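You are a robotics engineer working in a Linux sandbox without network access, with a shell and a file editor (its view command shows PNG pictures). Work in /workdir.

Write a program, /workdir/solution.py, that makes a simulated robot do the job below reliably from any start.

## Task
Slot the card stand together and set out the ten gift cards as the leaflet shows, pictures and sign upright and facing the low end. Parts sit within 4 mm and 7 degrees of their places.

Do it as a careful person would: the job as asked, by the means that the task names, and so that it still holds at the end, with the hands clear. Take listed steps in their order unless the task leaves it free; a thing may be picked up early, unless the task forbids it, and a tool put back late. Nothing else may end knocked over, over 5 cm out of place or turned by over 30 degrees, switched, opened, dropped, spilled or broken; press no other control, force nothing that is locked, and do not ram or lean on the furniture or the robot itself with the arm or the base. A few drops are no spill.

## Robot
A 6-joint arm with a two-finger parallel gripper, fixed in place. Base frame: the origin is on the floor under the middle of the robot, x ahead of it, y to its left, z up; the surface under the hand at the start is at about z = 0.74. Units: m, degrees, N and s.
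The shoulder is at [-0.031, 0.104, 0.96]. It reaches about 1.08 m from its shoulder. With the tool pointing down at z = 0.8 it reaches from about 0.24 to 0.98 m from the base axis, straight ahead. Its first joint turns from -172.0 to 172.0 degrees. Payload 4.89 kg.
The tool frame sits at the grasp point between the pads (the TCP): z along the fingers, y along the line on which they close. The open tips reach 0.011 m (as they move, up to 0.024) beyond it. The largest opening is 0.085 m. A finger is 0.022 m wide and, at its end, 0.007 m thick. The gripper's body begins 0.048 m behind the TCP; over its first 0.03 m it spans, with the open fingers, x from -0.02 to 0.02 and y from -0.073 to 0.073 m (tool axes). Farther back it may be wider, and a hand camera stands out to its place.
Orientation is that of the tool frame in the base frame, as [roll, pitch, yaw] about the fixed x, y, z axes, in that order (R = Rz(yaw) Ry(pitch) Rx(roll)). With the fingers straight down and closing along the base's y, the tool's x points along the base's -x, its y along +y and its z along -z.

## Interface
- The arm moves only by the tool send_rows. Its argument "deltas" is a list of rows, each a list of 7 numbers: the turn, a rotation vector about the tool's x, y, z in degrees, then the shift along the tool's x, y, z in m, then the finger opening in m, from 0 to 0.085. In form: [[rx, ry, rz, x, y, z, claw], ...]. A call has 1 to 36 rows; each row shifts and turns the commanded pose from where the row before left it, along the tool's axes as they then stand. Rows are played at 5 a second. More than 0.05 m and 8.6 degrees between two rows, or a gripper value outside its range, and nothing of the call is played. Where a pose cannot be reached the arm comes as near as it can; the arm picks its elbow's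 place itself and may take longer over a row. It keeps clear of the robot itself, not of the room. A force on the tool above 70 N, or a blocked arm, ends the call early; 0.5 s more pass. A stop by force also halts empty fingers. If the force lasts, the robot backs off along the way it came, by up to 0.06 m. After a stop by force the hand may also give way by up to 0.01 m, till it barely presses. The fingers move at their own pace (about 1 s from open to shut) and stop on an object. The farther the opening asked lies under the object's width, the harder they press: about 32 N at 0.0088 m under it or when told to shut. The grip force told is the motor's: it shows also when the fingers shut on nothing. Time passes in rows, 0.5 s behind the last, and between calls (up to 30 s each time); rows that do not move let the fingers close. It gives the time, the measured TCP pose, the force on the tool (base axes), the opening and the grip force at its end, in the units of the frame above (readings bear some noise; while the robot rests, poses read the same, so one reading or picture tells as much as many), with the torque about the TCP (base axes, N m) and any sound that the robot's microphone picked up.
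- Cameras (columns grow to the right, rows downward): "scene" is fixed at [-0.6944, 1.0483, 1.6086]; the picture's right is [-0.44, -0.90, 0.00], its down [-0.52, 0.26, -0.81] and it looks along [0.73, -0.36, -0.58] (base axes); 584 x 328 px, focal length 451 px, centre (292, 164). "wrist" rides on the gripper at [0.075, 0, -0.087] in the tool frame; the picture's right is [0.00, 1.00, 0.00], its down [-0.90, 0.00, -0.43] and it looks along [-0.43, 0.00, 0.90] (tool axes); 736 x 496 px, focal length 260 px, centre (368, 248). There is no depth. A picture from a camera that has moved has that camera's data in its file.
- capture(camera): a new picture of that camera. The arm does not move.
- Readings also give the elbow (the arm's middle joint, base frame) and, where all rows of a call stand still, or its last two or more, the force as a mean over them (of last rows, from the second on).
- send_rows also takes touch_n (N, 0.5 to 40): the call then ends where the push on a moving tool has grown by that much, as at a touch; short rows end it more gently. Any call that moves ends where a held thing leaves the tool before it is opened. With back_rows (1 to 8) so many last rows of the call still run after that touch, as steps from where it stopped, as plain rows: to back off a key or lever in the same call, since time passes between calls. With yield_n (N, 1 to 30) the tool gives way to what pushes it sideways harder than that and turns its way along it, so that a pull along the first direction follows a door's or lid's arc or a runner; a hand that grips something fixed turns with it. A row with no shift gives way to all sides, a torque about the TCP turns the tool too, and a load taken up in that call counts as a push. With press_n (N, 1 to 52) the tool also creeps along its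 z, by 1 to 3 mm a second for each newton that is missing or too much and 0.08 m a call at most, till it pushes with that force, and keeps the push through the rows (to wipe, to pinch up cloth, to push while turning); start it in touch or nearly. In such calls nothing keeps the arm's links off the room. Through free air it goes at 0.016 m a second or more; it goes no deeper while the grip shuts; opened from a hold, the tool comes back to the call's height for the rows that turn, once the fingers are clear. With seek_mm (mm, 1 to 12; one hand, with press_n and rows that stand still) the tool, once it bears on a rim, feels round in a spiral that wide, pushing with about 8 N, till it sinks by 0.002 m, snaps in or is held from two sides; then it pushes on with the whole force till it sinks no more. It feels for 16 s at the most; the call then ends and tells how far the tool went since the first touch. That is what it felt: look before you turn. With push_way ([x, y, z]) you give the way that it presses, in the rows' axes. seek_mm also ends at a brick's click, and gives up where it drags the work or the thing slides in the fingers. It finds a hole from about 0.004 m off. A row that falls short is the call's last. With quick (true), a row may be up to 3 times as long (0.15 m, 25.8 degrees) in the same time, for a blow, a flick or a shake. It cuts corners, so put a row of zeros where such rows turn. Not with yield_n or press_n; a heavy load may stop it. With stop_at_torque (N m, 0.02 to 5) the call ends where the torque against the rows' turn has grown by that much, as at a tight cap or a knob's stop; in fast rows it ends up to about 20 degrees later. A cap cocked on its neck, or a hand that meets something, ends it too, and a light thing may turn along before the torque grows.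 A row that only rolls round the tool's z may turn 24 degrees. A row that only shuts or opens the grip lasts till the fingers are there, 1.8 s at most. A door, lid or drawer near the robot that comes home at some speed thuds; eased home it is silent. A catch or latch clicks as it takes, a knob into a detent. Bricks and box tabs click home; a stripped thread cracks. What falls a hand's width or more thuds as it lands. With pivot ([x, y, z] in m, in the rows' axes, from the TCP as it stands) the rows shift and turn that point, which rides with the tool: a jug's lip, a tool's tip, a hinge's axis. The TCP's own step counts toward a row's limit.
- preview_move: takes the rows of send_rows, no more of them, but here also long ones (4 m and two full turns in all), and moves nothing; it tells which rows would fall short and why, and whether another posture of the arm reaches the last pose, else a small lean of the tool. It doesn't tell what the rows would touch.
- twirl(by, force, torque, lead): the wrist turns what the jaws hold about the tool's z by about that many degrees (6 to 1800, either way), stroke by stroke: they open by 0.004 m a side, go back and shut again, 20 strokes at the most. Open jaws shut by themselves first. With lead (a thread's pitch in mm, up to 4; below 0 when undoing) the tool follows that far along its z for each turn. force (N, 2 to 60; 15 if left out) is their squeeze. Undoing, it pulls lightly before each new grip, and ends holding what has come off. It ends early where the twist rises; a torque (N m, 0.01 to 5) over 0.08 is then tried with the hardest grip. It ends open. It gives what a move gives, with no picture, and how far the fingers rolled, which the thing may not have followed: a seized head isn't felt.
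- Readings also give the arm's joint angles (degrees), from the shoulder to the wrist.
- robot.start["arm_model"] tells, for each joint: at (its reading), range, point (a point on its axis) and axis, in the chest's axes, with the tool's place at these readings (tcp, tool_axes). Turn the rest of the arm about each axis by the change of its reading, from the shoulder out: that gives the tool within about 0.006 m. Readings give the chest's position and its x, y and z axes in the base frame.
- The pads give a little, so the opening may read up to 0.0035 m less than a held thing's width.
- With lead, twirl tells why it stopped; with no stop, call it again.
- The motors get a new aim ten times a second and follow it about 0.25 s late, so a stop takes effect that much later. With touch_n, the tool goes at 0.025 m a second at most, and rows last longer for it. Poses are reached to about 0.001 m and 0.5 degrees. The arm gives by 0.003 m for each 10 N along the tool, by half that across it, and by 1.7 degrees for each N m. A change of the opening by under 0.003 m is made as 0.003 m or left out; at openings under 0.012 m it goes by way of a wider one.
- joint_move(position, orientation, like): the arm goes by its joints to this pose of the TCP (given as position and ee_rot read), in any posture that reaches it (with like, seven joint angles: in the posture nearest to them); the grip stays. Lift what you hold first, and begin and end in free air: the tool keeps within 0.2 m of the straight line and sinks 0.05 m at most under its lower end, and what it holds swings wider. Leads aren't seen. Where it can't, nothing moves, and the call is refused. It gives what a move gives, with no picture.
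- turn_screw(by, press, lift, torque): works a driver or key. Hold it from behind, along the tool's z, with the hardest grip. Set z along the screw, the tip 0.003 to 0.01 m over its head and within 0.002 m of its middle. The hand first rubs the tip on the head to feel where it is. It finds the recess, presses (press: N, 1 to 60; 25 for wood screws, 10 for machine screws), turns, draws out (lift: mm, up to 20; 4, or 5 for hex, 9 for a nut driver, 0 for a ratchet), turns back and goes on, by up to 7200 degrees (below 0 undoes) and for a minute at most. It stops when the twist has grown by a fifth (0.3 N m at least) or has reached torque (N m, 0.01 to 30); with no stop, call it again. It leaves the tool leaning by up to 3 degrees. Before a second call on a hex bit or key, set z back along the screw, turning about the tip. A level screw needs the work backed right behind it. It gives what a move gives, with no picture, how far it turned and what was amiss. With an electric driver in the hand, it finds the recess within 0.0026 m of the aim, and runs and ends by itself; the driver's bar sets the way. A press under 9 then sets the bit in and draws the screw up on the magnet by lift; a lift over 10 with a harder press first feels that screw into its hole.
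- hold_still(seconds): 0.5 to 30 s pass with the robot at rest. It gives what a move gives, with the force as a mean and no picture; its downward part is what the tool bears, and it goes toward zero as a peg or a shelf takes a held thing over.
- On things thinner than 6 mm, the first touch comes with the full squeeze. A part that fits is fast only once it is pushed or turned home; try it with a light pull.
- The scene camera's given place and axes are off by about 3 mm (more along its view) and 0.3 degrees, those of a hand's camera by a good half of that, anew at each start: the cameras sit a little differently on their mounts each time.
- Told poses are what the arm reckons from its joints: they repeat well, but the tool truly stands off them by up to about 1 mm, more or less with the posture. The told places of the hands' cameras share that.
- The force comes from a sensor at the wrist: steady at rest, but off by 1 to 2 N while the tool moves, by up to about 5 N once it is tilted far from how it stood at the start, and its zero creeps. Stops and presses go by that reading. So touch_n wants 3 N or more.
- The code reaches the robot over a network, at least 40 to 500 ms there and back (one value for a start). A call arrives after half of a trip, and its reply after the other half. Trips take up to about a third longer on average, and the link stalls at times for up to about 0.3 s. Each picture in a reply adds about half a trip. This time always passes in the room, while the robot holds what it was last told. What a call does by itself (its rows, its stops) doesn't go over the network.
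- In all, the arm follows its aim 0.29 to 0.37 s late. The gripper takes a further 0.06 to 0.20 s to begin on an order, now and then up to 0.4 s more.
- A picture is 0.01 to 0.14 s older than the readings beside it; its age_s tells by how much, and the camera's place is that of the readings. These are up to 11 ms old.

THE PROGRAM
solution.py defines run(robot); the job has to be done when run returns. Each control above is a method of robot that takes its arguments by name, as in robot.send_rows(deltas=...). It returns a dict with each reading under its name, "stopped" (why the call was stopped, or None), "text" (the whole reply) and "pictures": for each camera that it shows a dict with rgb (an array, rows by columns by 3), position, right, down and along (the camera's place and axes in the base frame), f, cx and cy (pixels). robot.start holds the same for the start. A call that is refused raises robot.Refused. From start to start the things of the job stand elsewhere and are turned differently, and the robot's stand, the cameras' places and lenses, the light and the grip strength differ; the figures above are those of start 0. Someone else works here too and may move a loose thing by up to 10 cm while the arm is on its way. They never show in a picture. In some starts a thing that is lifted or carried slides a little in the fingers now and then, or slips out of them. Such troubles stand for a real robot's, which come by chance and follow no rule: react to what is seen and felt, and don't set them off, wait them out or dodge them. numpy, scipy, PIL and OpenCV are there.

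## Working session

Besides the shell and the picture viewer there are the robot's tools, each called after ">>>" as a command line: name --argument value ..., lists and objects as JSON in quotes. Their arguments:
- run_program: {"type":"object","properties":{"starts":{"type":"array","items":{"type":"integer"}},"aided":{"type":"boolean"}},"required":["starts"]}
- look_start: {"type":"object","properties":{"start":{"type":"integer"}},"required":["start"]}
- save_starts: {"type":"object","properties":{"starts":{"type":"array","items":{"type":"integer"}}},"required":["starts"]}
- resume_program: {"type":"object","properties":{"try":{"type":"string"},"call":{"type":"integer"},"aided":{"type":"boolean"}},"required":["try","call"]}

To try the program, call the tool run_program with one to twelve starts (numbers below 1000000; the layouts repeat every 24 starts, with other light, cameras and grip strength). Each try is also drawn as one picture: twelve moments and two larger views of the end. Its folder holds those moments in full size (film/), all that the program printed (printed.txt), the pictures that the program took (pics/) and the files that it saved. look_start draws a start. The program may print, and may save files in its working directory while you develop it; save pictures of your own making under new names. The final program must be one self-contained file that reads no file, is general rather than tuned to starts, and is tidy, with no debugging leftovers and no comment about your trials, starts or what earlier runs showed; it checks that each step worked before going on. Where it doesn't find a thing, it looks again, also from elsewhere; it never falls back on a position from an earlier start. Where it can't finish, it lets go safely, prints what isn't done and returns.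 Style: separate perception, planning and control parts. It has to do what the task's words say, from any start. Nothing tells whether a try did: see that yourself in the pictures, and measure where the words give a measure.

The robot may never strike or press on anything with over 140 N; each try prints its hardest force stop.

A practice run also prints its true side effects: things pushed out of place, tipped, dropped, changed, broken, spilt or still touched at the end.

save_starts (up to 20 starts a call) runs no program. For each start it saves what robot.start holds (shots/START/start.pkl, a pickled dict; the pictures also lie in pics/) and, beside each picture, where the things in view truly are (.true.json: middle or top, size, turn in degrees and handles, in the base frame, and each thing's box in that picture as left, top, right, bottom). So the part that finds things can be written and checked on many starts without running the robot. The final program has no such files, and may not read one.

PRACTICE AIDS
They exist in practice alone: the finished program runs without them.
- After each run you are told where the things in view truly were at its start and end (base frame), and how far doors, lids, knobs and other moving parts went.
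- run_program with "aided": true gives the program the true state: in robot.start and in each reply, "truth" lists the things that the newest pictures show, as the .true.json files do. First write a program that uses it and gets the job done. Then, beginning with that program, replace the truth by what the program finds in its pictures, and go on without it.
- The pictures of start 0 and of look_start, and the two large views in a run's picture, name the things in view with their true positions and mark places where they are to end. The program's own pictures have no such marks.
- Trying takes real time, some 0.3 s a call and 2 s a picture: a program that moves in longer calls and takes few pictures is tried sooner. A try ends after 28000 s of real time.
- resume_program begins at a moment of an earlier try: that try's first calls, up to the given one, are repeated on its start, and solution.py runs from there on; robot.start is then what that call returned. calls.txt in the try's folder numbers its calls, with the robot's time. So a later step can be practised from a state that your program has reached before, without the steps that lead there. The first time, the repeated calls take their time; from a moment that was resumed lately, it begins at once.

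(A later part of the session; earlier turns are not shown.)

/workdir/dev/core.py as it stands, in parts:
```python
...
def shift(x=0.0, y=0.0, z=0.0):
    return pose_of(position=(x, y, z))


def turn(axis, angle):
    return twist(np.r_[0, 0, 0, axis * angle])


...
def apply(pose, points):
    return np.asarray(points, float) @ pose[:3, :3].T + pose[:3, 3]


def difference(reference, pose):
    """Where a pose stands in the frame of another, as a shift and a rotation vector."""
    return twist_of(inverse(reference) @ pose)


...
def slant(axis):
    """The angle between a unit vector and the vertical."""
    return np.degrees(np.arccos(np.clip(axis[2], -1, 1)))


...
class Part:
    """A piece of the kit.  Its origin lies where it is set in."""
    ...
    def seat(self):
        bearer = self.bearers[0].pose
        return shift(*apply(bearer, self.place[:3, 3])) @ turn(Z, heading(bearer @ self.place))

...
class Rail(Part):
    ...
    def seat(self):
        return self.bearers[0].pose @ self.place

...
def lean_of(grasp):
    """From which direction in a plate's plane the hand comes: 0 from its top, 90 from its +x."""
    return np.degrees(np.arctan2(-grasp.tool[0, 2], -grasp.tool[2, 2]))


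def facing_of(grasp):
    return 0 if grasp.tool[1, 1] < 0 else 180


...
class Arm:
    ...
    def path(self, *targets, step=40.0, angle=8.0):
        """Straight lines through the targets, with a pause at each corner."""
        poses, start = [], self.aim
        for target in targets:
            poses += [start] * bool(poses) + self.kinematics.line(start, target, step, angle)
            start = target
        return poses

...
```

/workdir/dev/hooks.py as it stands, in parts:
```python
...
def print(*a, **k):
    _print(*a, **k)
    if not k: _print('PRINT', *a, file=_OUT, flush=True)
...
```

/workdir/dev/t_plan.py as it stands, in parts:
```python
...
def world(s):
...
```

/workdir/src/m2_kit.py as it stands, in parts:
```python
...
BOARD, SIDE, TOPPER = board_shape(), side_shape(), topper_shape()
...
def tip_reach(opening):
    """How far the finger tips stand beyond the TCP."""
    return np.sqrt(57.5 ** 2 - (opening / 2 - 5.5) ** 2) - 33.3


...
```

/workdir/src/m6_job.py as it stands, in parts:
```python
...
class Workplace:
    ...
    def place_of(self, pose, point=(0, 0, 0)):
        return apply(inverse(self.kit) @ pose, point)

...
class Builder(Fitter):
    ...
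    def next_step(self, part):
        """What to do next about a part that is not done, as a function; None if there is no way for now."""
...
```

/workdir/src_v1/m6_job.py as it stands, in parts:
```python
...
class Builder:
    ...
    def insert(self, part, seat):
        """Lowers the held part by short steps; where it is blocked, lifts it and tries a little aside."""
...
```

```bash
cd /workdir; cat src/m5_control.py; sed -n 1,250p src/m6_job.py
```

```text
# ======================================================================================
# Control
# ======================================================================================

class Arm:
    """Absolute moves, the grip, forces and pictures, on top of the robot's relative rows."""

    def __init__(self, robot):
        self.robot, self.kinematics = robot, Kinematics(robot.start)
        self.take_readings(robot.start)
        self.aim, self.claw = self.pose.copy(), min(self.opening, 85.0)
        self.holding = None         # the width of what is in the fingers
        self.mount_error, self.mounts, self.white = np.eye(4), [], None

    def take_readings(self, reply):
        axes = Rotation.from_euler("xyz", reply["ee_rot"], degrees=True).as_matrix()
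        self.pose = pose_of(axes, np.array(reply["position"]) * 1000)
        self.force, self.opening = np.array(reply["wrist_force"], float), reply["grip_width"] * 1000

    def play(self, poses, rest=0, **options):
        """Sends poses as rows, then rests for so many rows; returns why the arm stopped, if it did."""
        poses, stopped = [*poses, *[None] * rest], None
        while poses and not stopped:
            rows, aims = [], [self.aim]
            for pose in poses[:36]:
                step = np.zeros(6) if pose is None else difference(aims[-1], pose)
                step = np.r_[step[:3].round(1), step[3:].round(2)]
                aims.append(aims[-1] @ twist(step))
                rows.append([*step[3:].tolist(), *(step[:3] / 1000).round(4).tolist(), round(self.claw / 1000, 4)])
            try:
                reply = self.robot.send_rows(deltas=rows, **options)
            except self.robot.Refused as refusal:
                raise Setback(f"a move was refused: {refusal}") from refusal
            self.take_readings(reply)
            poses, stopped = poses[36:], reply["stopped"]
            self.aim = self.aim_after(stopped, aims) if stopped else aims[-1]
            if self.holding and (self.opening < 0.4 * self.holding or "left the tool" in (stopped or "")):
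                self.holding = None
                raise Dropped("it slipped out of the fingers")
        return stopped

    def aim_after(self, stopped, aims):
        """The commanded pose after a stop: on the line of the last row that moved, or else the measured one."""
        row = re.search(r"row (\d+)", stopped)
        if row and "row's line" in stopped:
            for start, end in reversed(list(zip(aims, aims[1:int(row[1]) + 1]))):
                run = difference(start, end)
                if run[:3] @ run[:3] > 0.005:
                    share = difference(start, self.pose)[:3] @ run[:3] / (run[:3] @ run[:3])
                    return start @ twist(np.r_[run[:3] * share, run[3:] * np.clip(share, 0, 1)])
        return self.pose.copy()

    def path(self, *targets, step=40.0, angle=8.0):
        """Straight lines through the targets, with a pause at each corner."""
        poses, start = [], self.aim
        for target in targets:
            poses += [start] * bool(poses) + self.kinematics.line(start, target, step, angle)
            start = target
        return poses

    def follow(self, poses, rest=2):
        """A move through free air; the aim is kept in step with where the tool really went."""
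        stopped = self.play(poses, rest)
        if stopped:
            raise Setback(f"the arm was stopped: {stopped}")
        error = difference(self.aim, self.pose)
        astray = np.linalg.norm(error[:3]) > 1.5 or np.linalg.norm(error[3:]) > 0.8
        note('      ASTRAY', error) if astray else None
        self.aim = self.aim @ twist(error * (1.0 if astray else 0.15))

    def move(self, *targets, step=40.0, angle=8.0, rest=2):
        self.follow(self.path(*targets, step=step, angle=angle), rest)

    def sweep(self, route, goal):
        """Rises to the route, follows it, and comes down to the goal."""
        fine = [pose for a, b in zip(route, route[1:]) for pose in self.kinematics.line(a, b, 14.0, 2.6)]
        rise = self.kinematics.line(self.aim, route[0], 30.0, 8.0)
        descent = self.kinematics.line(route[-1], goal, 25.0, 8.0)
        self.follow([*rise, None, *fine[2::3], route[-1], None, *descent])

    def feel(self, *targets, limit, step=2.0):
        """A slow move that ends where it meets limit newtons; returns whether it did."""
        return self.play(self.path(*targets, step=step, angle=step), rest=2, touch_n=limit) is not None

    def grip(self, opening):
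        self.claw, self.holding = float(opening), None
        self.play([], rest=1)

    def view_of(self, picture):
        view = View(picture, opening=self.opening, white=self.white)
        self.mounts.append(twist_of(inverse(self.pose) @ view.camera))
        view.tool = view.camera @ inverse(twist(np.mean(self.mounts, axis=0)))
        view.camera = view.camera @ self.mount_error
        return view

    def look(self):
        return self.view_of(self.robot.capture(camera="wrist")["pictures"]["wrist"])

    def look_from_afar(self):
        return View(self.robot.capture(camera="scene")["pictures"]["scene"])


# ======================================================================================
# The job
# ======================================================================================

class Workplace:
    """What is known of the kit, and moves of the hand that keep clear of it."""

    def __init__(self, robot):
        self.arm = Arm(robot)
        self.first_views = [View(robot.start["pictures"]["scene"]), self.arm.view_of(robot.start["pictures"]["wrist"])]
        self.kit, self.board, self.parts = None, None, []
        self.held, self.grip = None, None       # the part in the hand, and its pose in the tool's frame

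    def list_parts(self):
        """The parts in the leaflet's order, each with its seat."""
        sides = [Side(f"{name} side", SIDE, self.kit @ holder, [self.board], shift(x, SIDE_Y) @ turn(Z, 90))
                 for name, holder, x in zip(("left", "right"), SIDE_HOLDERS, (-SIDE_X, SIDE_X))]
        rails, cards = [], []
        for (name, colours), (middle, height) in zip(LEAFLET, STEPS[::-1]):
            place = shift(SLACK / 2, SIDE_Y + middle - SLACK, height + RAIL_HEIGHT - Rail.rim)
            rails.append(Rail(name, RAILS[name], None, [self.board, *sides], place))
            cards += [Card(colour, [rails[-1]], shift(x, 0, -SLOT_DEPTH))
                      for colour, x in zip(colours, slot_places(len(colours)))]
        toppers = [Topper(f"{name} butterfly", TOPPER, self.kit @ holder, [rails[0]], shift(x, 0, -SOCKET_DEPTH))
                   for name, holder, x in zip(("left", "right"), TOPPER_HOLDERS, (-SOCKET_X, SOCKET_X))]
        sign = Sign("sign", SIGN, self.kit @ SIGN_HOLDER, [self.board], shift(0, SIGN_Y, -SIGN_DEPTH))
        self.parts = [*sides, *rails, *cards, *toppers, sign]

    def others(self, part):
        return [other for other in (self.board, *self.parts) if other.pose is not None and other is not part]

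    def solids(self, without=None):
        return [*fixtures(self.kit), *(part.solid() for part in self.others(without))]

    def room(self, without=None):
        obstacles = [part.obstacle() for part in self.others(without)]
        suspected = [Solid(pose, part.shape.boxes, ()) for part in self.parts if part.pose is None for pose in part.suspected]
        return Room(self.arm.kinematics, self.kit, [*fixtures(self.kit), *obstacles], suspected)

    def place_of(self, pose, point=(0, 0, 0)):
        return apply(inverse(self.kit) @ pose, point)

    def free_holders(self, part):
        """The holders for this kind of part in which nothing else stands or lies, the nearest to the stand first."""
        others = [other.solid() for other in self.others(part) if other is not self.board]
        holders = sorted(part.holders, key=lambda holder: np.linalg.norm(holder[:3, 3] - (0, -100, 0)))
        return [self.kit @ holder for holder in holders if clearance(apply(self.kit @ holder, part.shape.skin), others) > 4]

    def slots(self, part):
        """Where the part could be standing."""
        return [*self.free_holders(part), *([part.seat()] if part.bearers[0].pose is not None else [])]

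    def lose(self, part, pose):
        part.pose, part.done, part.suspected = None, False, [pose, *self.slots(part)]
        part.last_seen = np.minimum(self.place_of(pose, part.shape.middle), (np.inf, np.inf, 30.0))

    def travel(self, goal):
        points = hand_points(self.arm.claw)
        if self.held:
            sagging = [inverse(end) @ raised(end, -0.6 * self.held.sag) @ self.grip for end in (self.arm.aim, goal)]
            points = np.concatenate([points, *(apply(pose, self.held.shape.skin) for pose in sagging)])
        self.arm.sweep(self.room(self.held).route(self.arm.aim, goal, points), goal)


class Scout(Workplace):
    """Finds the kit and its parts."""

    def look_from(self, tool):
        self.travel(raised(tool, self.room().lift(tool, hand_points(self.arm.claw))))
        return self.arm.look()

    def look_at(self, part, pose, tool):
        """A picture from over a grasp, shifted toward the stand's front so that a plate shows its face."""
        toward = np.sign(apply(inverse(pose) @ self.kit, (0, -400, 0))[1])
        return self.look_from(shift(*pose[:3, 1] * toward * part.aside + Z * HOVER) @ tool)

    def look_around(self, place):
        self.arm.claw = 85.0
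        tools = list(itertools.islice(self.room().viewpoints(place), 4))
        return [self.look_from(tool) for tool in sorted(tools, key=self.arm.kinematics.roll)]

    def find_kit(self):
        arm, views = self.arm, self.first_views
        arm.claw = 85.0
        for _ in range(3):
            rough, score = find_tray(views)
            arm.move(raised(arm.aim, max(0.0, rough[2, 3] + 240 - arm.aim[2, 3])), hand_pose(rough, 0, -30, 260))
            views = [arm.look()]
            found = find_board(views[0], rough)
            note('tray', score, found.support)
            if found.support > 0.5:
                for place in ((-30, 0, 150, 0, 0), (0, -10, 130, -90, 15), (0, 20, 160, -90, -12), (30, 0, 150, 180, 0)):
                    arm.move(hand_pose(found.pose, *place))
                    views.append(arm.look())
                sides = [Solid(found.pose @ holder, SIDE.boxes, ANY) for holder in SIDE_HOLDERS]
                fit, arm.mount_error = calibrate(views, found.pose, sides)
                note('calibrated', fit.support, twist_of(arm.mount_error))
                if fit.support > 0.7:
                    self.kit, self.board = fit.pose, Part("base", BOARD, fit.pose)
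                    self.board.done, arm.white = True, board_white(views, self.kit, sides)
                    return
                arm.mount_error = np.eye(4)
            views = [views[0], arm.look_from_afar()]
        raise Setback("the tray with the base was not found")

    def survey_cards(self):
        """Notes which card stands in which holder."""
        holders, solids, best = [self.kit @ holder for holder in CARD_HOLDERS], self.solids(), (-1.0, [])
        for place in ((-285, -200, 200, -90, -15), (-285, -130, 220, -90, -15), (-240, -220, 230, -90, -20)):
            names, share = name_cards(self.look_from(hand_pose(self.kit, *place)), holders, solids)
            best = max(best, (share, names))
            note('cards', names, share)
            if share > 0.4:
                break
        for name, holder in zip(best[1], holders):
            next(part for part in self.parts if part.name == f"{name} card").pose = holder @ turn(X, -4)

    def survey_rails(self, rails):
        """Finds those of the rails that lie upright on the mat."""
        self.arm.claw = 85.0
        for place in ((250, -30, 190), (200, -60, 200, 0), (100, -120, 210)):
            missing = {rail.name: rail for rail in rails if rail.pose is None}
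            if missing:
                view = self.look_from(hand_pose(self.kit, *place))
                for name, pose in find_rails(view, self.kit, missing, self.solids()).items():
                    missing[name].pose = pose

    def take_stock(self):
        self.find_kit()
        self.list_parts()
        self.survey_cards()
        rails = [part for part in self.parts if isinstance(part, Rail)]
        for rail in rails:
            self.lose(rail, self.kit @ shift(250, -60))
        self.survey_rails(rails)

    def recognise(self, part, view, pose):
        """Measures a part that should stand at about this pose; if it doesn't, its place is unknown."""
        solids = self.solids(part)
        fit, evidence = measure(view, part.shape, part.colours, pose, part.play, part.wobbles, solids, part.reaches)
        note('   recognise', part.name, 'v', view.index, 'edges %.2f %.2f' % (fit.share, fit.support), 'evidence %.2f' % evidence)
        if fit.share < 0.45 or fit.share + evidence < 0.8:
            self.lose(part, pose)
            raise Setback("it is not where it should be")
        part.pose = fit.pose
        if part.printed and part.face is None:
            part.face = face_of([view], part.shape, part.pose, solids)
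        note_truth(self, part)

    def audit(self, views, found=None):
        """Gives up for lost those parts that the views should show, but don't."""
        for part in self.parts:
            if part.pose is not None and part is not found and is_missing(views, part.shape, part.colours, part.pose, self.solids(part), part.name):
                print(f"{part.name}: it is no longer where it was")
                self.lose(part, part.pose)

    def search(self, part):
        """Looks for a part around the place where it was last seen, and then all over the tray."""
        everywhere = [(-290, -50, 0), (-100, -50, 0), (100, -50, 0), (290, -50, 0), (0, 90, 0)]
        places = [part.last_seen, *sorted(everywhere, key=lambda place: np.linalg.norm(place - part.last_seen))]
        for place in places:
            for _ in range(2):
                views, solids = self.look_around(place), self.solids()
                fit, share = find_loose(views, part.outline, part.colours, solids, self.kit, place, part.suspected)
                note_found(self, part, views, solids, place, fit, share)
                if share < 0.15:
                    break
                middle = self.place_of(fit.pose, part.shape.middle)
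                if np.linalg.norm((middle - place)[:2]) < 80 and fit.share > 0.55:
                    part.pose, part.oriented = part.orient(views, fit.pose, solids)
                    note_truth(self, part)
                    self.audit(views, part)
                    return
                place = np.minimum(middle, (np.inf, np.inf, 30.0))
            if isinstance(part, Rail) and place is part.last_seen:
                self.survey_rails([part])
                if part.pose is not None:
                    return
        raise Setback("it was not found")


class Fitter(Scout):
    """Takes parts and sets them into their slots."""

    def slot_of(self, part):
        """The slot that the part stands in, if it does."""
        return next((slot for slot in self.slots(part) if slant(part.pose[:3, 2]) < 13
                     and np.linalg.norm(difference(slot, part.pose)[:3]) < 4), None)

    def stance(self, part):
        """The part's pose once the fingers have closed on it: they tip it upright in a slot."""
        if part.holders and self.slot_of(part) is not None:
            return part.pose @ turn(X, -difference(upright(part.pose), part.pose)[3])
        return part.pose

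    def look_again(self, part, pick):
        """The pick, corrected by a last look at a part that stands in a slot or lies level on the mat."""
        self.arm.claw = pick.opening
        self.recognise(part, self.look_at(part, pick.start, pick.tool), pick.start)
        start = self.stance(part)
        tool = start @ pick.grasp.tool
        if np.linalg.norm(difference(pick.tool, tool)[:3]) > 6:
            raise Setback("it has moved")
        return pick._replace(start=start, tool=tool)

    def close_on(self, part, pose, grasp, leeway=0.0):
        """Grips the part at this pose; the pads centre it, but along them it stays where it is."""
        arm = self.arm
        arm.grip(0)
        note('   gripped', arm.opening, arm.force)
        slack = 0.4 + 0.12 * grasp.width
        if not grasp.width - slack < arm.opening < grasp.width + slack + leeway:
            self.held = None
            self.lose(part, pose)
            raise Setback("the fingers did not close on it")
        off = difference(arm.pose, pose @ grasp.tool) * (1, 0, 1, 0, 1, 0) * (leeway == 0)
        self.held, self.grip, arm.holding = part, twist(off) @ inverse(grasp.tool), grasp.width

    def take(self, part, pick):
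        """Comes in along the fingers, grips the part and lifts it free."""
        arm, angled = self.arm, not np.allclose(pick.tool, pick.start @ pick.grasp.tool, atol=2.0)
        arm.claw = pick.opening
        note('   grasp', twist_of(pick.grasp.tool), arm.claw, angled)
        self.travel(pick.tool @ shift(z=-HOVER))
        if arm.feel(pick.tool, limit=6, step=4) and difference(arm.pose, pick.tool)[2] > 2.5:
            self.lose(part, pick.start)
            raise Setback("the fingers met something on their way to it")
        self.close_on(part, pick.start, pick.grasp, pick.opening * angled)
        way = pick.start[:3, 2] if self.slot_of(part) is not None else Z
        arm.move(shift(*way * (part.rim + 5)) @ arm.aim, step=6, rest=0)

    def tool_for(self, seat, x=0.0, y=0.0, z=0.0):
        """The tool's pose with the held part on its way into the seat."""
        return self.held.entering(seat, x, y, z) @ inverse(self.grip)

    def offset_from(self, seat):
        return apply(inverse(seat), (self.arm.pose @ self.grip)[:3, 3]) - apply(inverse(seat), self.held.entering(seat)[:3, 3])

    def check_seat(self, part):
        """Measures, from just over the seat, what bears the part; and how a rail sits in the fingers."""
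        view, bearer = self.arm.look(), part.bearers[0]
        if isinstance(part, Rail):
            pivot = apply(inverse(self.grip), (0, 0, tip_reach(RAIL_WIDTH) - 4))
            fit = fit_shape([view], part.shape, view.tool @ self.grip, (1.5, 0.15, 4, 0.2, 2, 0.15),
                            self.solids(part), (9, 7, 5, 3, 2, 2), pivot=pivot)
            if fit.share > 0.6:
                self.grip = inverse(view.tool) @ fit.pose
        part.pose = view.tool @ self.grip
        note_truth(self, part)
        fit = fit_shape([view], bearer.shape, bearer.pose, (0.7, 0.7, 0.4, 0.1, 0.1, 0.1), self.solids(bearer))
```

```bash
cd /workdir; sed -n 250,480p src/m6_job.py; cat dev/hooks.py; cat dev/t_plan.py; cat build.sh; cat dev/resume.py
```

```text
        fit = fit_shape([view], bearer.shape, bearer.pose, (0.7, 0.7, 0.4, 0.1, 0.1, 0.1), self.solids(bearer))
        if fit.share > 0.5:
            bearer.pose = fit.pose

    def press_in(self, seat, *way, limit):
        """Follows offsets from the seat until the held part meets something; returns its offset then."""
        self.arm.feel(*(self.tool_for(seat, *offset) for offset in way), limit=limit)
        note(f'   feel {ncall()}', np.array(way[-1]), '->', self.offset_from(seat), 'F', seat[:3, :3].T @ self.arm.force)
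        return self.offset_from(seat)

    def square_up(self, part, seat, rim, level):
        """Presses the held plate onto the rim beside its slot, which levels it and tells how low it hangs."""
        height = max(level + rim + 2, rim + 0.6 * part.sag)
        self.arm.move(self.tool_for(seat, z=height), self.tool_for(seat, y=-7.5, z=height), step=6, rest=0)
        slide = self.press_in(seat, (0, -7.5, rim - 12), limit=part.squaring)[2] - rim
        if slide < -4:
            raise Setback("it found no rim")
        self.grip = self.grip @ shift(z=-slide)
        self.arm.move(self.tool_for(seat, y=-7.5, z=rim + 3), self.tool_for(seat, z=rim + 3), step=4, rest=0)

    def insert_plate(self, part, seat, rim):
        """Lowers the held part into its slot; where it is blocked, lifts it and tries a little aside."""
        way = []
        for attempt, (x, y) in enumerate([(0.0, 0.0), *part.offsets]):
            way += [(x, y, way[0][2])] if way else []
            level = self.press_in(seat, *way, (x, y, -8), limit=part.press)[2]
            if level < -6.5:
                raise Setback("it found nothing to stand on")
            if level < part.home:
                return level
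            way = [(x, y, max(level, rim) + 2.5)]
            if attempt % 12 == 0:
                self.square_up(part, seat, rim, level)
                way = [(0, 0, rim + 3)]
        raise Setback("it does not go in")

    def insert_rail(self, part, seat):
        """Taps the tilted rail along the steps until its notches take both sides, then draws it forward and down."""
        x, y = 4.5, part.setback
        blocked = self.press_in(seat, (x, y, -3), limit=7)[2]
        for offset in part.offsets:
            hooked = self.press_in(seat, (x, y, blocked + 3), (offset, y, blocked + 3), (offset, y, -7), limit=7)[2]
            x = offset
            if hooked < blocked - 3.1:
                break
        else:
            raise Setback("its notches do not take the sides")
        height = hooked + 0.4
        for along, across in ((0, -0.6), (-0.6, -0.9), (0.6, -0.9), (0, -1.6), (-1.2, -1.0), (1.2, -1.0), (0, -2.2)):
            level = self.press_in(seat, (x, y, height), (offset + along, across, height),
                                  (offset + along, across, -7), limit=7)[2]
            if level < max(hooked - 1.7, 1.2):
                return
            x, y, height = offset + along, across, level + 3.0

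    def let_go(self, part):
        arm = self.arm
        arm.grip(arm.holding + 2 * part.release)
        self.held = None
        arm.move(arm.aim @ shift(z=-HOVER), step=8, rest=0)

    def set_in(self, part, stopover):
        """Carries the held part to its seat or to a stopover, sets it in, lets go and looks how it sits."""
        arm, (seat, rim) = self.arm, (part.seat(), part.rim) if stopover is None else (stopover, part.holder_rim)
        self.travel(self.tool_for(seat, y=part.setback, z=rim + part.sag))
        if stopover is None:
            self.check_seat(part)
            seat = part.seat()
            arm.move(self.tool_for(seat, y=part.setback, z=rim + part.sag - 3), step=3, rest=0)
        if isinstance(part, Rail):
            self.insert_rail(part, seat)
        else:
            level = self.insert_plate(part, seat, rim)
            if isinstance(part, Side):
                # In the same corner of their slots the sides stand as far apart as the rails' notches.
                arm.move(self.tool_for(seat, -SLACK - 0.8, -SLACK - 0.8, level + 0.3), step=1.0)
                seat = seat @ shift(-SLACK, -SLACK)
        part.pose = seat
        self.let_go(part)
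        if not part.oriented:
            self.lose(part, seat)
        else:
            self.recognise(part, self.look_at(part, seat, seat @ part.grasps()[0].tool if stopover is not None else seat @ inverse(self.grip)), seat)
            note('released', part.name, part.misplacement(seat), part.sits_in(seat))


class Builder(Fitter):
    """Takes the parts one by one to their seats, and picks up what falls."""

    TRIES = 14

    def lower_onto(self, pose):
        """Carries the held part over a pose and lowers it until it touches."""
        self.travel(raised(pose, self.held.sag) @ inverse(self.grip))
        touched = self.arm.feel(raised(pose, -12) @ inverse(self.grip), limit=4)
        note('   lowered', touched, (self.arm.pose @ self.grip)[2, 3] - pose[2, 3])

    def stand_up(self, part, stands, holder):
        """Stands the held plate on its edges and swings the loose fingers round it, till it can go into the holder."""
        arm = self.arm
        for pose, swing in stands:
            note('   stand', twist_of(inverse(self.kit) @ pose), lean_of(swing[0]), lean_of(swing[-1]))
            self.lower_onto(pose)
            arm.grip(LOOSE)
            tools = [arm.aim, *(pose @ grasp.tool for grasp in swing)]
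            arm.follow([tool for a, b in zip(tools, tools[1:]) for tool in arm.kinematics.line(a, b, 10.0, 8.0)])
            self.close_on(part, pose, swing[-1])
        self.set_in(part, holder)

    def retrieve(self, part, pick, stands, holder):
        self.take(part, pick)
        arm = self.arm
        arm.move(raised(arm.aim, self.room(part).lift(arm.aim, apply(self.grip, part.shape.skin))), step=10)
        note('   lifted', arm.opening)
        if arm.opening > part.shape.thickness + 1.5:
            raise Setback("it is jammed in the fingers")
        self.stand_up(part, stands, holder)

    def lay_down(self, part, pick, pose):
        self.take(part, pick)
        self.lower_onto(pose)
        self.let_go(part)
        self.lose(part, pose)

    def move(self, part, pick, stopover):
        settled = self.slot_of(part) is not None or isinstance(part, Rail) and slant(part.pose[:3, 2]) < 3
        self.take(part, self.look_again(part, pick) if settled else pick)
        self.set_in(part, stopover)

    def next_step(self, part):
        """What to do next about a part that is not done, as a function; None if there is no way for now."""
        if part.pose is None:
            return functools.partial(self.search, part)
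        room, holders = self.room(part), self.free_holders(part)
        in_slot = self.slot_of(part) is not None
        stopovers = [holder for holder in holders if not part.sits_in(holder)]
        plan = part.oriented and (in_slot or not part.stands) and plan_move(room, part, self.stance(part), stopovers)
        if plan:
            return functools.partial(self.move, part, *plan)
        if in_slot and part.oriented and part.stands and part.sits_in(self.slot_of(part)):
            return None
        plan = plan_retrieval(room, part, part.pose, holders)
        if plan:
            return functools.partial(self.retrieve, part, *plan)
        plan = plan_rest(room, part, holders)
        return plan and functools.partial(self.lay_down, part, *plan)

    def back_off(self):
        """After a setback: puts what is held somewhere safe, and draws the hand back."""
        arm, part = self.arm, self.held
        if part and arm.holding:
            try:
                self.put_aside(part)
                return
            except Setback as setback:
                print(f"{part.name}: {setback}")
        if self.held:
            if arm.holding:
                arm.feel(raised(arm.aim, -150), limit=4, step=4)
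            self.lose(part, arm.pose @ self.grip)
            self.held = None
        arm.grip(max(arm.claw, arm.opening + 8) if arm.claw < 20 else arm.claw)
        arm.feel(arm.aim @ shift(z=-25), limit=10, step=5)

    def put_aside(self, part):
        """Takes a part that did not go in to where it can be gripped afresh."""
        arm, room = self.arm, self.room(part)
        grasp = Grasp(inverse(self.grip), arm.holding)
        arm.move(raised(arm.aim, part.rim + 5), step=6)
        righting = part.stands and plan_righting(room, part, grasp, self.free_holders(part))
        if righting:
            self.stand_up(part, *righting)
            return
        pose = next((pose for pose in resting_poses(room, part, grasp) if room.lets_rise(apply(pose, part.shape.skin))
                     and can_release(room, part, pose @ grasp.tool, grasp, 0.3)), None) if isinstance(part, Rail) else None
        if pose is None:
            self.set_in(part, self.free_holders(part)[0])
        else:
            self.lower_onto(pose)
            self.let_go(part)
            self.lose(part, pose)

    def work(self):
        """Does the first step that can be done, in the leaflet's order; returns whether there was one."""
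        for part in self.parts:
            if not part.done and all(bearer.done for bearer in part.bearers):
                part.done = bool(part.oriented and part.sits_in(part.seat()))
                step = None if part.done or part.tries >= self.TRIES else self.next_step(part)
                note('NO PLAN', part.name, twist_of(inverse(self.kit) @ part.pose)) if not step and not part.done and part.pose is not None else None
                if step:
                    checkpoint(self)
                    note(f'== {part.name} {step.func.__name__} call {ncall()}')
                    part.tries += 1 + 3 * (step.func == self.search and part.tries > 5)
                    try:
                        step()
                    except Setback as setback:
                        print(f"{part.name}: {setback}")
                        part.tries += 4 * ("not found" in str(setback))
                        self.back_off()
                    return True
        return False

    def build(self):
        if self.kit is None:
            self.take_stock()
        for _ in range(2):
            while self.work():
                pass
            self.arm.claw = 85.0
            self.audit([self.look_from(hand_pose(self.kit, *place)) for place in ((-60, -150, 200, -90, -20), (60, -150, 200, -90, -20), (0, -10, 260, -90, 0))])
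            if all(part.done for part in self.parts):
                break
        print("not done:", [part.name for part in self.parts if not part.done])


def run(robot):
    builder = make_builder(robot)
    try:
        builder.build()
    except Setback as setback:
        print("STOP", setback)
        builder.arm.look(); builder.arm.look_from_afar()




# ---- development hooks (not part of the final program) ----
import pickle as _pk, time as _time, base64 as _b64
np.set_printoptions(precision=2, suppress=True, linewidth=200)
_LOG = {'views': [], 'fits': [], 'calls': [], 'checkpoints': {}, 'truths': []}
_BASE = [0]
_OUT = open('notes.txt', 'w')
def note(*a): print(*a, file=_OUT, flush=True)
_print = print
def print(*a, **k):
    _print(*a, **k)
    if not k: _print('PRINT', *a, file=_OUT, flush=True)
def _shape_name(shape):
    for k, v in list(globals().items()):
        if v is shape: return k
    for k, v in RAILS.items():
        if v is shape: return k
    return '?'
_view_init = View.__init__
def _vi(self, picture, *a, **k):
    _view_init(self, picture, *a, **k)
    self.index = len(_LOG['views']); self.call = ncall(); self.truth = _LOG.get('truth'); _LOG['views'].append(self)
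    cv2.imwrite(f'v{self.index:03d}.png', self.rgb[..., ::-1])
View.__init__ = _vi
_fit_shape = fit_shape
def fit_shape(views, shape, guess, spread, solids=(), *a, **k):
    f = _fit_shape(views, shape, guess, spread, solids, *a, **k)
    if len(views) > 2: return f
    _LOG['fits'].append(dict(views=[v.index for v in views], shape=_shape_name(shape), guess=guess, spread=spread, solids=[tuple(s) for s in solids], k=k, pose=f.pose, support=f.support))
    note(f"      fit#{len(_LOG['fits'])-1} {_shape_name(shape)} v{[v.index for v in views]} d={difference(guess, f.pose)} sup={f.support:.2f} share={f.share:.2f}")
    return f
class _Spy:
    def __init__(s, r): s.r = r; s.start = r.start; s.Refused = r.Refused
    def __getattr__(s, name):
        def call(**k):
            out = getattr(s.r, name)(**k)
            _LOG['calls'].append((name, k, {a: b for a, b in out.items() if a not in ('pictures', 'truth')}))
            heard = [l for l in out.get('text', '').split('\n') if 'sound' in l or 'heard' in l]
            if (out.get('stopped') and 'as was asked' not in out['stopped']) or heard: note('   CALL', ncall(), 'stopped:', out.get('stopped'), heard)
            if out.get('truth'): _LOG['truth'] = out['truth']
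            return out
        return call
def ncall(): return _BASE[0] + len(_LOG['calls'])
def _truths(b, part):
    t = _LOG.get('truth') or []
    key = {'side': 'side', 'card': part.name.split()[0], 'butterfly': 'butterfly'}.get(part.name.split()[-1], part.name)
    return [t for t in (t['things'] if isinstance(t, dict) else t) if key in t['name']]
def note_truth(b, part):
    bx = part.shape.boxes; mid = apply(part.pose, (bx[:, 0].min(0) + bx[:, 1].max(0)) / 2)
    for t in sorted(_truths(b, part), key=lambda t: np.linalg.norm(np.array(t['centre']) * 1000 - mid))[:1]:
        d = part.pose[:3, :3].T @ (np.array(t['centre']) * 1000 - mid)
        note('      truth-belief', d, 'yaw', round(float(wrap(t['yaw'] - heading(part.pose))), 1), 'tilt', t['tilt'], 'believed', round(float(slant(part.pose[:3, 2])), 1))
def note_found(b, part, views, solids, place, fit, share):
    _LOG.setdefault('found', []).append(dict(name=part.name, colours=part.colours, shape=_shape_name(part.outline), views=[v.index for v in views], solids=[tuple(s) for s in solids], kit=b.kit, place=place, pose=fit.pose, face=part.face, truth=_truths(b, part)))
    note(f"   FOUND#{len(_LOG['found'])-1}", part.name, 'v', views[0].index, 'call', ncall(), 'mid', b.place_of(fit.pose, part.shape.middle).round(), 'normal slant %.0f' % slant(fit.pose[:3, 1]), 'edges %.2f evidence %.2f' % (fit.share, share),
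         'TRUE', [(apply(inverse(b.kit), np.array(t['centre']) * 1000).round().tolist(), t['tilt']) for t in _truths(b, part)])
def checkpoint(b):
    plain = lambda o: {k: v for k, v in o.__dict__.items() if k not in ('robot', 'kinematics', 'shape', 'outline', 'bearers', 'place')}
    _LOG['checkpoints'][ncall()] = dict(kit=b.kit, arm=plain(b.arm), kin=b.arm.kinematics.__dict__, board=b.board.pose, parts=[plain(p) for p in b.parts], call=ncall())
    _LOG['checkpoints'][ncall()] = _pk.loads(_pk.dumps(_LOG['checkpoints'][ncall()]))
def make_builder(robot):
    if not globals().get('RESUME'): return Builder(robot)
    c = _pk.loads(_b64.b64decode(RESUME)); _BASE[0] = c['call']
    b = Builder.__new__(Builder); b.arm = Arm.__new__(Arm); b.arm.__dict__.update(c['arm']); b.arm.robot = robot
    b.arm.kinematics = Kinematics.__new__(Kinematics); b.arm.kinematics.__dict__.update(c['kin'])
    b.kit = c['kit']; b.board = Part('base', BOARD, c['board']); b.held = b.grip = None; b.list_parts()
    for p, d in zip(b.parts, c['parts']): p.__dict__.update(d)
    return b
_run = run
def run(robot):
    t0 = _time.time()
    try: _run(_Spy(robot))
    finally:
        _LOG['views'] = [{k: v for k, v in view.__dict__.items() if k in ('camera', 'focal', 'centre', 'tool', 'opening', 'index', 'call', 'truth', 'white')} for view in _LOG['views']]
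        _pk.dump(_LOG, open('log.pkl', 'wb'))
        print('calls', ncall(), 'views', len(_LOG['views']), 'real', round(_time.time() - t0))
import sys; sys.path.insert(0,'/workdir/dev')
from lg import *
import json,time,types
note=lambda *a:None
exec(open('/workdir/src/m6_job.py').read())
def truekit(s):
    for t in json.load(open(f'/workdir/shots/{s}/pics/000_scene.true.json'))['things']:
        if t['name']=='blue gift card': return shift(t['centre'][0]*1000,t['centre'][1]*1000,767)@turn(Z,t['yaw'])@shift(235.5,181.2,0)
names='blue green white red orange teal black purple pink yellow'.split()
def world(s):
    d=pickle.load(open(f'/workdir/shots/{s}/start.pkl','rb'))
    b=Builder.__new__(Builder); b.arm=types.SimpleNamespace(kinematics=Kinematics(d)); b.kit=truekit(s); b.board=Part('base',BOARD,b.kit); b.list_parts()
    for p in b.parts:
        if isinstance(p,Card): p.pose=b.kit@CARD_HOLDERS[names.index(p.name.split()[0])]@turn(X,-4)
        if isinstance(p,Rail):
            t=[t for t in json.load(open(f'/workdir/shots/{s}/pics/000_scene.true.json'))['things'] if t['name']==p.name][0]
            p.pose=shift(*np.array(t['centre'])*1000)@shift(z=10)@turn(Z,t['yaw'])
    return b
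if __name__=='__main__':
  for s in map(int,sys.argv[1:]):
    b=world(s); out=[]; t0=time.time()
    for p in b.parts:
        m=b.plan(p)
        if m:
            g=m.grasp; tip=apply(g,(0,0,tip_reach(p.width))); lean=np.degrees(np.arctan2(-g[0,2],-g[2,2]))
            out.append(f"{p.name[:3]}:{tip[0]:.0f},{tip[2]:.0f},f{abs(heading(g@FINGERS_DOWN)):.0f},l{lean:.0f},o{m.opening:.0f}"+('' if m.stopover is None else ' RELAY'+str(difference(b.kit,m.stopover)[:2].round())))
        else: out.append(p.name+' FAIL')
        p.pose=p.seat()@turn(X,-3 if isinstance(p,Card) else 0); p.done=True
    print(s,round(time.time()-t0,1),' '.join(out))
    r=b.room(); print('   views',[r.reaches(hand_pose(b.kit,*a),14)*1 for a in ((-285,-200,200,-90,-15),(250,-30,190),(200,-60,200,0),(100,-120,210),(0,-90,250,-90,-25),(0,-10,230,90,0))],[len(list(r.viewpoints((x,y,0)))) for x,y in ((-330,60),(-330,-180),(0,0),(330,60),(330,-180))])
#!/bin/bash
# usage: build.sh [tail files...]
cd /workdir; cat src/m[1-5]*.py > dev/core.py; cat dev/core.py "$@" > solution.py; python3 -m py_compile solution.py
"""resume.py RUN CALL: builds a solution that goes on from that checkpoint"""
import sys,glob,pickle,base64,subprocess
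n=sys.argv[1]; D=glob.glob('/workdir/runs/%03d_%s'%(int(n.split('.')[0]),'start'+n.split('.')[1] if '.' in n else '*'))[0]; L=pickle.load(open(D+'/log.pkl','rb'))
print(D,list(L['checkpoints']))
open('/workdir/dev/resume_state.py','w').write('\nRESUME = %r\n'%base64.b64encode(pickle.dumps(L['checkpoints'][int(sys.argv[2])])))
subprocess.run('./build.sh src/m6_job.py dev/hooks.py dev/resume_state.py '+' '.join(sys.argv[3:]),shell=True,cwd='/workdir')
```

```bash
cd /workdir; cat dev/lg.py dev/sub.py dev/sec.sh dev/lifts.py; python3 - <<'E'
import re
s=open('dev/t_plan.py').read()
i=s.index("if __name__")
s=s[:i].replace("b.board=Part('base',BOARD,b.kit);","b.board=Part('base',BOARD,b.kit); b.board.done=True;")+'''if __name__=='__main__':
  for s in map(int,sys.argv[1:]):
    b=world(s); out=[]; t0=time.time()
    for p in b.parts:
        st=b.next_step(p)
        if st and st.func.__name__=='move':
            _,pick,stop=st.args
            g=pick.grasp.tool; tip=apply(g,(0,0,tip_reach(pick.grasp.width))); lean=lean_of(pick.grasp)
            out.append(f"{p.name[:3]}:{tip[0]:.0f},{tip[2]:.0f},f{facing_of(pick.grasp)},l{lean:.0f},o{pick.opening:.0f}"+('' if stop is None else ' RELAY'+str(difference(b.kit,stop)[:2].round())))
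        else: out.append(p.name+' FAIL '+str(st and st.func.__name__))
        p.pose=p.seat()@turn(X,-3 if isinstance(p,Card) else 0); p.done=True
    print(s,round(time.time()-t0,1),' '.join(out))
'''
open('dev/t_plan.py','w').write(s)
s=open('dev/hooks.py').read()
s=s.replace("b.board = Part('base', BOARD, c['board']);","b.board = Part('base', BOARD, c['board']); b.board.done = True;")
open('dev/hooks.py','w').write(s)
E
./build.sh src/m6_job.py dev/hooks.py; time python3 dev/t_plan.py 0 1 2 3
```

```text
"""helpers to load a run's log"""
import sys,glob,pickle; sys.path.insert(0,'/workdir/dev')
from core import *
import core; core.note=lambda *a:None
np.set_printoptions(precision=2,suppress=True,linewidth=200)
def loadrun(n):
    D=glob.glob('/workdir/runs/%03d_%s'%(int(str(n).split('.')[0]),'start'+str(n).split('.')[1] if '.' in str(n) else '*'))[0]; L=pickle.load(open(D+'/log.pkl','rb'))
    class VS:
        def __getitem__(s,i):
            v=View.__new__(View); v.__dict__.update(L['views'][i]); v.rgb=cv2.imread(f'{D}/v{i:03d}.png')[...,::-1].copy(); v.white=L['views'][i].get('white',white_of(v.rgb)); return v
        def __len__(s): return len(L['views'])
    return L,VS()
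def rectify(v,frame,ur,vr,s=8,grid=10,gain=1.3):
    "frame's x-z plane"
    U,V=np.meshgrid(np.arange(ur[0],ur[1],1/s),np.arange(vr[1],vr[0],-1/s))
    q=v.project(apply(frame,np.stack([U,0*U,V],-1)))[0].astype(np.float32)
    im=cv2.convertScaleAbs(cv2.remap(v.rgb[...,::-1].copy(),q[...,0],q[...,1],cv2.INTER_CUBIC),alpha=gain); ov=im.copy()
    if grid:
        for a in range(int(np.ceil(ur[0]/grid))*grid,int(ur[1]),grid):
            x=int((a-ur[0])*s); cv2.line(ov,(x,0),(x,im.shape[0]),(255,255,0),1)
            for i in (im,ov): cv2.putText(i,str(a),(x+2,12),0,0.4,(0,0,255),1)
        for a in range(int(np.ceil(vr[0]/grid))*grid,int(vr[1]),grid):
            y=int((vr[1]-a)*s); cv2.line(ov,(0,y),(im.shape[1],y),(255,255,0),1)
            for i in (im,ov): cv2.putText(i,str(a),(2,y-2),0,0.4,(0,0,255),1)
    return cv2.addWeighted(im,0.7,ov,0.3,0)
def overlay(v,shape,pose,solids=(),s=3,pad=25,gain=1.3,size=None):
    m=EdgeMarks(v,shape,pose,solids).match(2)
    allp=v.project(apply(pose,np.r_[shape.start,shape.end]))[0]
    P=m.pixels if len(m.pixels)>3 else allp
    lo=np.clip(P.min(0)-pad,0,None).astype(int); hi=np.minimum(P.max(0)+pad,v.rgb.shape[1::-1]).astype(int)
    if size: s=min(size[0]/(hi-lo)[0],size[1]/(hi-lo)[1])
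    im=cv2.convertScaleAbs(cv2.resize(v.rgb[lo[1]:hi[1],lo[0]:hi[0],::-1],None,fx=s,fy=s,interpolation=cv2.INTER_CUBIC),alpha=gain)
    r=m.misfit(pose)
    for p,e in zip(m.pixels,r):
        cv2.circle(im,tuple(np.round(((p-lo+.5)*s-.5)*16).astype(int)),20,(0,255,0) if abs(e)<.9 else (0,0,255),-1,cv2.LINE_AA,4)
    if size:
        out=np.zeros((size[1],size[0],3),np.uint8); im=im[:size[1],:size[0]]; out[:im.shape[0],:im.shape[1]]=im; im=out
    return im
def save(ims,cols=99,name='a'):
    h=max(i.shape[0] for i in ims); 
    rows=[np.hstack([np.pad(i,((0,h-i.shape[0]),(0,2),(0,0))) for i in ims[k:k+cols]]) for k in range(0,len(ims),cols)]
    w=max(r.shape[1] for r in rows)
    cv2.imwrite(f'/workdir/view/{name}.png',np.vstack([np.pad(r,((0,2),(0,w-r.shape[1]),(0,0))) for r in rows]))
def sub(f,a,b,n=1):
    f={'1':'m1_geometry','2':'m2_kit','3':'m3_perception','4':'m4_planning','5':'m5_control','6':'m6_job'}.get(str(f),f)
    f=f if '/' in f else f'/workdir/src/{f}.py'
    s=open(f).read(); assert s.count(a)>=1,(f,a); assert n==0 or s.count(a)==1,('many',f,a); open(f,'w').write(s.replace(a,b))
def between(f,a,b,new):
    f={'1':'m1_geometry','2':'m2_kit','3':'m3_perception','4':'m4_planning','5':'m5_control','6':'m6_job'}.get(str(f),f)
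    f=f if '/' in f else f'/workdir/src/{f}.py'
    s=open(f).read(); i=s.index(a); k=s.index(b,i) if b else len(s); open(f,'w').write(s[:i]+new+s[k:])
#!/bin/bash
# sec.sh RUN.START "name" : the notes of that part
r=${1%.*}; s=${1#*.}; f=/workdir/runs/$(printf %03d $r)_start$s/notes.txt
awk -v n="== $2" '/^== /{f=(index($0,n)==1)} f' $f | grep -v "${3:-fit#}" | cut -c1-165
import re,glob,sys
for d in sorted(glob.glob(f'/workdir/runs/{int(sys.argv[1]):03d}_*')):
    L=open(d+'/notes.txt').read().split('\n'); cur=None; out=[]; first=False
    for l in L:
        if l.startswith('== '): cur=l[3:].split(' call')[0]
        m=re.match(r'\s+grasp \[(.*?)\]',l)
        if m:
            a=[float(x) for x in m[1].split()]; top={'card':89,'rail':0,'side':54,'butterfly':88,'sign':34}[cur.split()[-1]]
            out.append(f'{cur[:3]}{cur.split()[-1][0]}/{top+24-a[2]:.0f}'); first=True
        m=re.match(r'\s+feel \d+ \[(.*?)\] -> \[(.*?)\]',l)
        if m and first:
            z=float(m[2].split()[2])-(7.3 if 'rail' in cur else 0); first=False
            if abs(z)>1.3: out[-1]+=f':{z:.0f}'
        m=re.search(r'fit#\d+ .*rail .*d=\[(.*?)\]',l)
        if m and first and 'rail' in cur and 'sup' in l:
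            a=[float(x) for x in m[1].split()]
            if abs(a[2])>1.3: out[-1]+=f':v{a[2]:.0f}'
        m=re.search(r'row (\d+): the held',l)
        if m: out[-1]+=f':row{m[1]}'
        if 'slipped' in l: out[-1]+=':DROP'; first=False
    print(d[-7:],' '.join(out))
0 2.4 lef:10,36,f180,l-0,o30 rig:10,36,f180,l-0,o30 soc:0,-12,f0,l-0,o38 fou:0,-7,f0,l-0,o38 thr:0,-7,f0,l-0,o38 red:0,67,f0,l-0,o30 bla:0,67,f0,l-0,o30 whi:0,67,f0,l-0,o30 blu:0,77,f0,l-0,o30 pur:0,77,f0,l-0,o30 ora:0,77,f0,l-0,o30 tea:0,77,f0,l-0,o30 pin:0,67,f0,l15,o30 RELAY[-235.  -59.] gre:0,77,f0,l-0,o30 yel:0,67,f0,l25,o30 RELAY[-235. -121.] lef:0,65,f0,l-0,o30 rig:0,65,f0,l-0,o30 sig:-70,24,f0,l-50,o30
1 3.1 lef:10,36,f180,l-0,o30 rig:10,36,f180,l-0,o30 soc:0,-12,f0,l-0,o38 fou:0,-7,f0,l-0,o38 thr:0,-7,f0,l-0,o38 red:0,67,f0,l-0,o30 bla:0,67,f0,l-0,o30 whi:0,67,f0,l-0,o30 blu:0,77,f0,l-0,o30 pur:0,77,f0,l-0,o30 ora:0,67,f180,l15,o30 RELAY[-235.  -59.] tea:0,77,f0,l-0,o30 pin:0,67,f0,l15,o30 RELAY[-235.  -59.] gre:0,77,f0,l-0,o30 yel:0,67,f0,l25,o30 RELAY[-235. -121.] lef:0,65,f0,l-0,o30 rig:0,65,f0,l-0,o30 sig:-70,24,f0,l-50,o30
2 1.4 lef:10,36,f180,l-0,o30 rig:10,36,f180,l-0,o30 soc:0,-12,f0,l-0,o38 fou:0,-7,f0,l-0,o38 thr:0,-7,f0,l-0,o38 red:0,67,f0,l-0,o30 bla:0,67,f0,l-0,o30 whi:0,67,f0,l-0,o30 blu:0,77,f0,l-0,o30 pur:0,77,f0,l-0,o30 ora:0,77,f0,l-0,o30 tea:0,77,f0,l-0,o30 pin:0,77,f0,l-0,o30 gre:0,77,f0,l-0,o30 yel:0,67,f0,l15,o30 RELAY[-235. -121.] lef:0,65,f0,l-0,o30 rig:0,65,f0,l-0,o30 sig:-70,24,f0,l-50,o30
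3 3.5 lef:10,36,f180,l-0,o30 rig:10,36,f180,l-0,o30 soc:0,-12,f0,l-0,o38 fou:0,-7,f0,l-0,o38 thr:0,-7,f0,l-0,o38 red:0,67,f0,l15,o30 bla:0,67,f0,l-0,o30 whi:0,67,f0,l-0,o30 blu:0,77,f0,l-0,o30 pur:0,77,f0,l-0,o30 ora:0,67,f180,l15,o30 RELAY[-235.  -59.] tea:0,77,f0,l-0,o30 pin:0,67,f0,l15,o30 RELAY[-235.  -59.] gre:0,77,f0,l-0,o30 yel:0,67,f0,l35,o30 RELAY[-235. -121.] lef:0,65,f0,l15,o30 rig:0,65,f0,l-0,o30 sig:74,24,f180,l55,o30
real	0m11.462s
user	0m11.088s
sys	0m0.156s
```

```bash
cd /workdir; cat > dev/t_ret.py <<'E'
import sys; sys.path.insert(0,'/workdir/dev')
from t_plan import *
def stage(s,name):
    b=world(s)
    for p in b.parts:
        if p.name==name: return b,p
        p.pose=p.seat()@turn(X,-3 if isinstance(p,Card) else 0); p.done=True
def lying(b,p,x,y,z,yaw,face=1,tip=0):
    return b.kit@shift(x,y,z)@turn(Z,yaw)@turn(X,90*face+tip)@shift(*-p.shape.middle)
def show(b,p):
    t0=time.time(); st=b.next_step(p); t=time.time()-t0
    if not st: return f'{t:.1f}s none'
    n=st.func.__name__
    if n=='retrieve':
        _,pick,stands,holder=st.args
        ang=np.linalg.norm(difference(pick.tool,pick.start@pick.grasp.tool)[3:])
        return f'{t:.1f}s retrieve angle {ang:.0f} slant {slant(-pick.tool[:3,2]):.0f} open {pick.opening:.0f} lean {lean_of(pick.grasp):.0f} tcp {b.place_of(pick.tool).round()} stands '+' '.join(f'{b.place_of(s.pose,p.shape.middle)[:2].round()}:{lean_of(s.swing[0]):.0f}>{lean_of(s.swing[-1]):.0f}' for s in stands)
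    if n=='lay_down':
        _,pick,pose=st.args
        return f'{t:.1f}s lay_down tcp {b.place_of(pick.tool).round()} open {pick.opening:.0f} to {b.place_of(pose,p.shape.middle).round()} slant {slant(pose[:3,2]):.0f}'
    return f'{t:.1f}s {n} '+str(st.args[-1] is not None)
if __name__=='__main__':
  for s in map(int,sys.argv[1:]):
    b,p=stage(s,'pink card')
    for a in ((-235,-90,1,0),(-235,-90,1,90),(-235,-90,1,180),(-235,-90,1,40),(-235,-121,1,90),(-165,-130,-11,0),(-165,-130,-11,70),(-60,-124,1,0),(-60,-124,1,90),(-150,-60,1,90),(0,-215,-11,0),(0,-215,-11,90)):
        p.pose=lying(b,p,*a); print(s,'card',a,show(b,p))
    b,p=stage(s,'sign')
    for a in ((250,-100,-9,0),(250,-100,-9,70),(0,-164,3,0),(0,-164,3,20),(370,-120,3,90),(100,-120,-9,0)):
        p.pose=lying(b,p,*a); print(s,'sign',a,show(b,p))
    b,p=stage(s,'left side')
    for a in ((0,0,3,0),(-88,-130,3,0),(-88,-130,3,180),(-88,-130,3,90),(-164,-120,-9,90)):
        p.pose=lying(b,p,*a); print(s,'side',a,show(b,p))
    b,p=stage(s,'left butterfly')
    for a in ((250,-60,-8,0),(250,-60,-8,90),(250,-60,-8,180),(250,-60,-8,-90),(200,30,-8,45)):
        p.pose=lying(b,p,*a); print(s,'topper',a,show(b,p))
    b,p=stage(s,'three slot rail')
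    for a in ((250,-60,0,90,1),(250,-60,0,90,-1),(250,-60,-2,90,2),(250,-60,-2,60,0),(0,-164,12,0,1)):
        p.pose=lying(b,p,*a); print(s,'rail',a,show(b,p))
E
time python3 dev/t_ret.py 0
```

```text
0 card (-235, -90, 1, 0) 0.7s retrieve angle 46 slant 44 open 13 lean 90 tcp [-193.  -87.   16.] stands [250. -60.]:90>45 [250. -60.]:45>-0
0 card (-235, -90, 1, 90) 0.3s retrieve angle 46 slant 44 open 13 lean -0 tcp [-181.  -90.   16.] stands [250. -60.]:-0>-0
0 card (-235, -90, 1, 180) 0.7s retrieve angle 46 slant 44 open 13 lean -90 tcp [-193.  -92.   16.] stands [250. -60.]:-90>-45 [250. -60.]:-45>-0
0 card (-235, -90, 1, 40) 0.3s retrieve angle 46 slant 44 open 13 lean -90 tcp [-287.  -94.   16.] stands [250. -60.]:-90>-45 [250. -60.]:-45>-0
0 card (-235, -121, 1, 90) 0.6s retrieve angle 54 slant 36 open 15 lean -0 tcp [-183. -135.   18.] stands [250. -60.]:-0>-0
0 card (-165, -130, -11, 0) 0.0s none
0 card (-165, -130, -11, 70) 0.0s none
0 card (-60, -124, 1, 0) 0.5s retrieve angle 46 slant 44 open 13 lean 90 tcp [ -18. -122.   16.] stands [250. -60.]:90>45 [250. -60.]:45>-0
0 card (-60, -124, 1, 90) 0.4s retrieve angle 46 slant 44 open 13 lean -0 tcp [  -6. -124.   16.] stands [250. -60.]:-0>-0
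0 card (-150, -60, 1, 90) 0.0s none
0 card (0, -215, -11, 0) 0.2s retrieve angle 30 slant 60 open 16 lean -0 tcp [  -0. -266.   -2.] stands [250. -60.]:-0>-0
0 card (0, -215, -11, 90) 0.3s retrieve angle 30 slant 60 open 12 lean -90 tcp [  -2. -259.   -1.] stands [250. -60.]:-90>-45 [250. -60.]:-45>-0
0 sign (250, -100, -9, 0) 0.9s lay_down tcp [ 250. -100.   12.] open 58 to [  -0. -165.    3.] slant 90
0 sign (250, -100, -9, 70) 1.2s lay_down tcp [ 250. -100.   12.] open 58 to [  -0. -164.    3.] slant 90
0 sign (0, -164, 3, 0) 0.4s retrieve angle 46 slant 44 open 18 lean -0 tcp [   0. -191.   18.] stands [250. -60.]:-0>-0
0 sign (0, -164, 3, 20) 0.3s retrieve angle 46 slant 44 open 18 lean -0 tcp [   9. -189.   18.] stands [250. -60.]:-0>-0
0 sign (370, -120, 3, 90) 1.3s retrieve angle 46 slant 44 open 18 lean -180 tcp [ 343. -120.   18.] stands [250. -60.]:-180>-135 [250. -60.]:-135>-45 [250. -60.]:-45>-0
0 sign (100, -120, -9, 0) 0.7s lay_down tcp [ 155. -120.   12.] open 58 to [  -0. -165.    3.] slant 90
0 side (0, 0, 3, 0) 1.3s lay_down tcp [-20.  13.  19.] open 85 to [ -7. -77.   3.] slant 90
0 side (-88, -130, 3, 0) 0.5s retrieve angle 46 slant 44 open 18 lean -0 tcp [ -80. -206.   18.] stands [230.  20.]:-0>-0
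0 side (-88, -130, 3, 180) 0.3s retrieve angle 46 slant 44 open 18 lean -0 tcp [ -68. -101.   18.] stands [230.  20.]:-0>-0
0 side (-88, -130, 3, 90) 0.3s retrieve angle 46 slant 44 open 24 lean -90 tcp [-117. -226.   17.] stands [230.  20.]:-90>-45 [230.  20.]:-45>-0
0 side (-164, -120, -9, 90) 0.0s none
0 topper (250, -60, -8, 0) 0.7s move True
0 topper (250, -60, -8, 90) 0.4s move False
0 topper (250, -60, -8, 180) 0.5s move False
0 topper (250, -60, -8, -90) 1.3s move False
0 topper (200, 30, -8, 45) 0.4s move False
0 rail (250, -60, 0, 90, 1) 2.2s lay_down tcp [250. -60.  23.] open 34 to [  -0. -159.   15.] slant 40
0 rail (250, -60, 0, 90, -1) 2.5s lay_down tcp [250. -60.  23.] open 34 to [  -0. -159.   15.] slant 40
0 rail (250, -60, -2, 90, 2) 2.4s lay_down tcp [250. -60.  19.] open 38 to [  -0. -159.   15.] slant 122
0 rail (250, -60, -2, 60, 0) 0.1s move False
0 rail (0, -164, 12, 0, 1) 2.4s lay_down tcp [   0. -164.   35.] open 34 to [  -0. -159.   15.] slant 40
real	0m24.898s
user	0m24.625s
sys	0m0.182s
```

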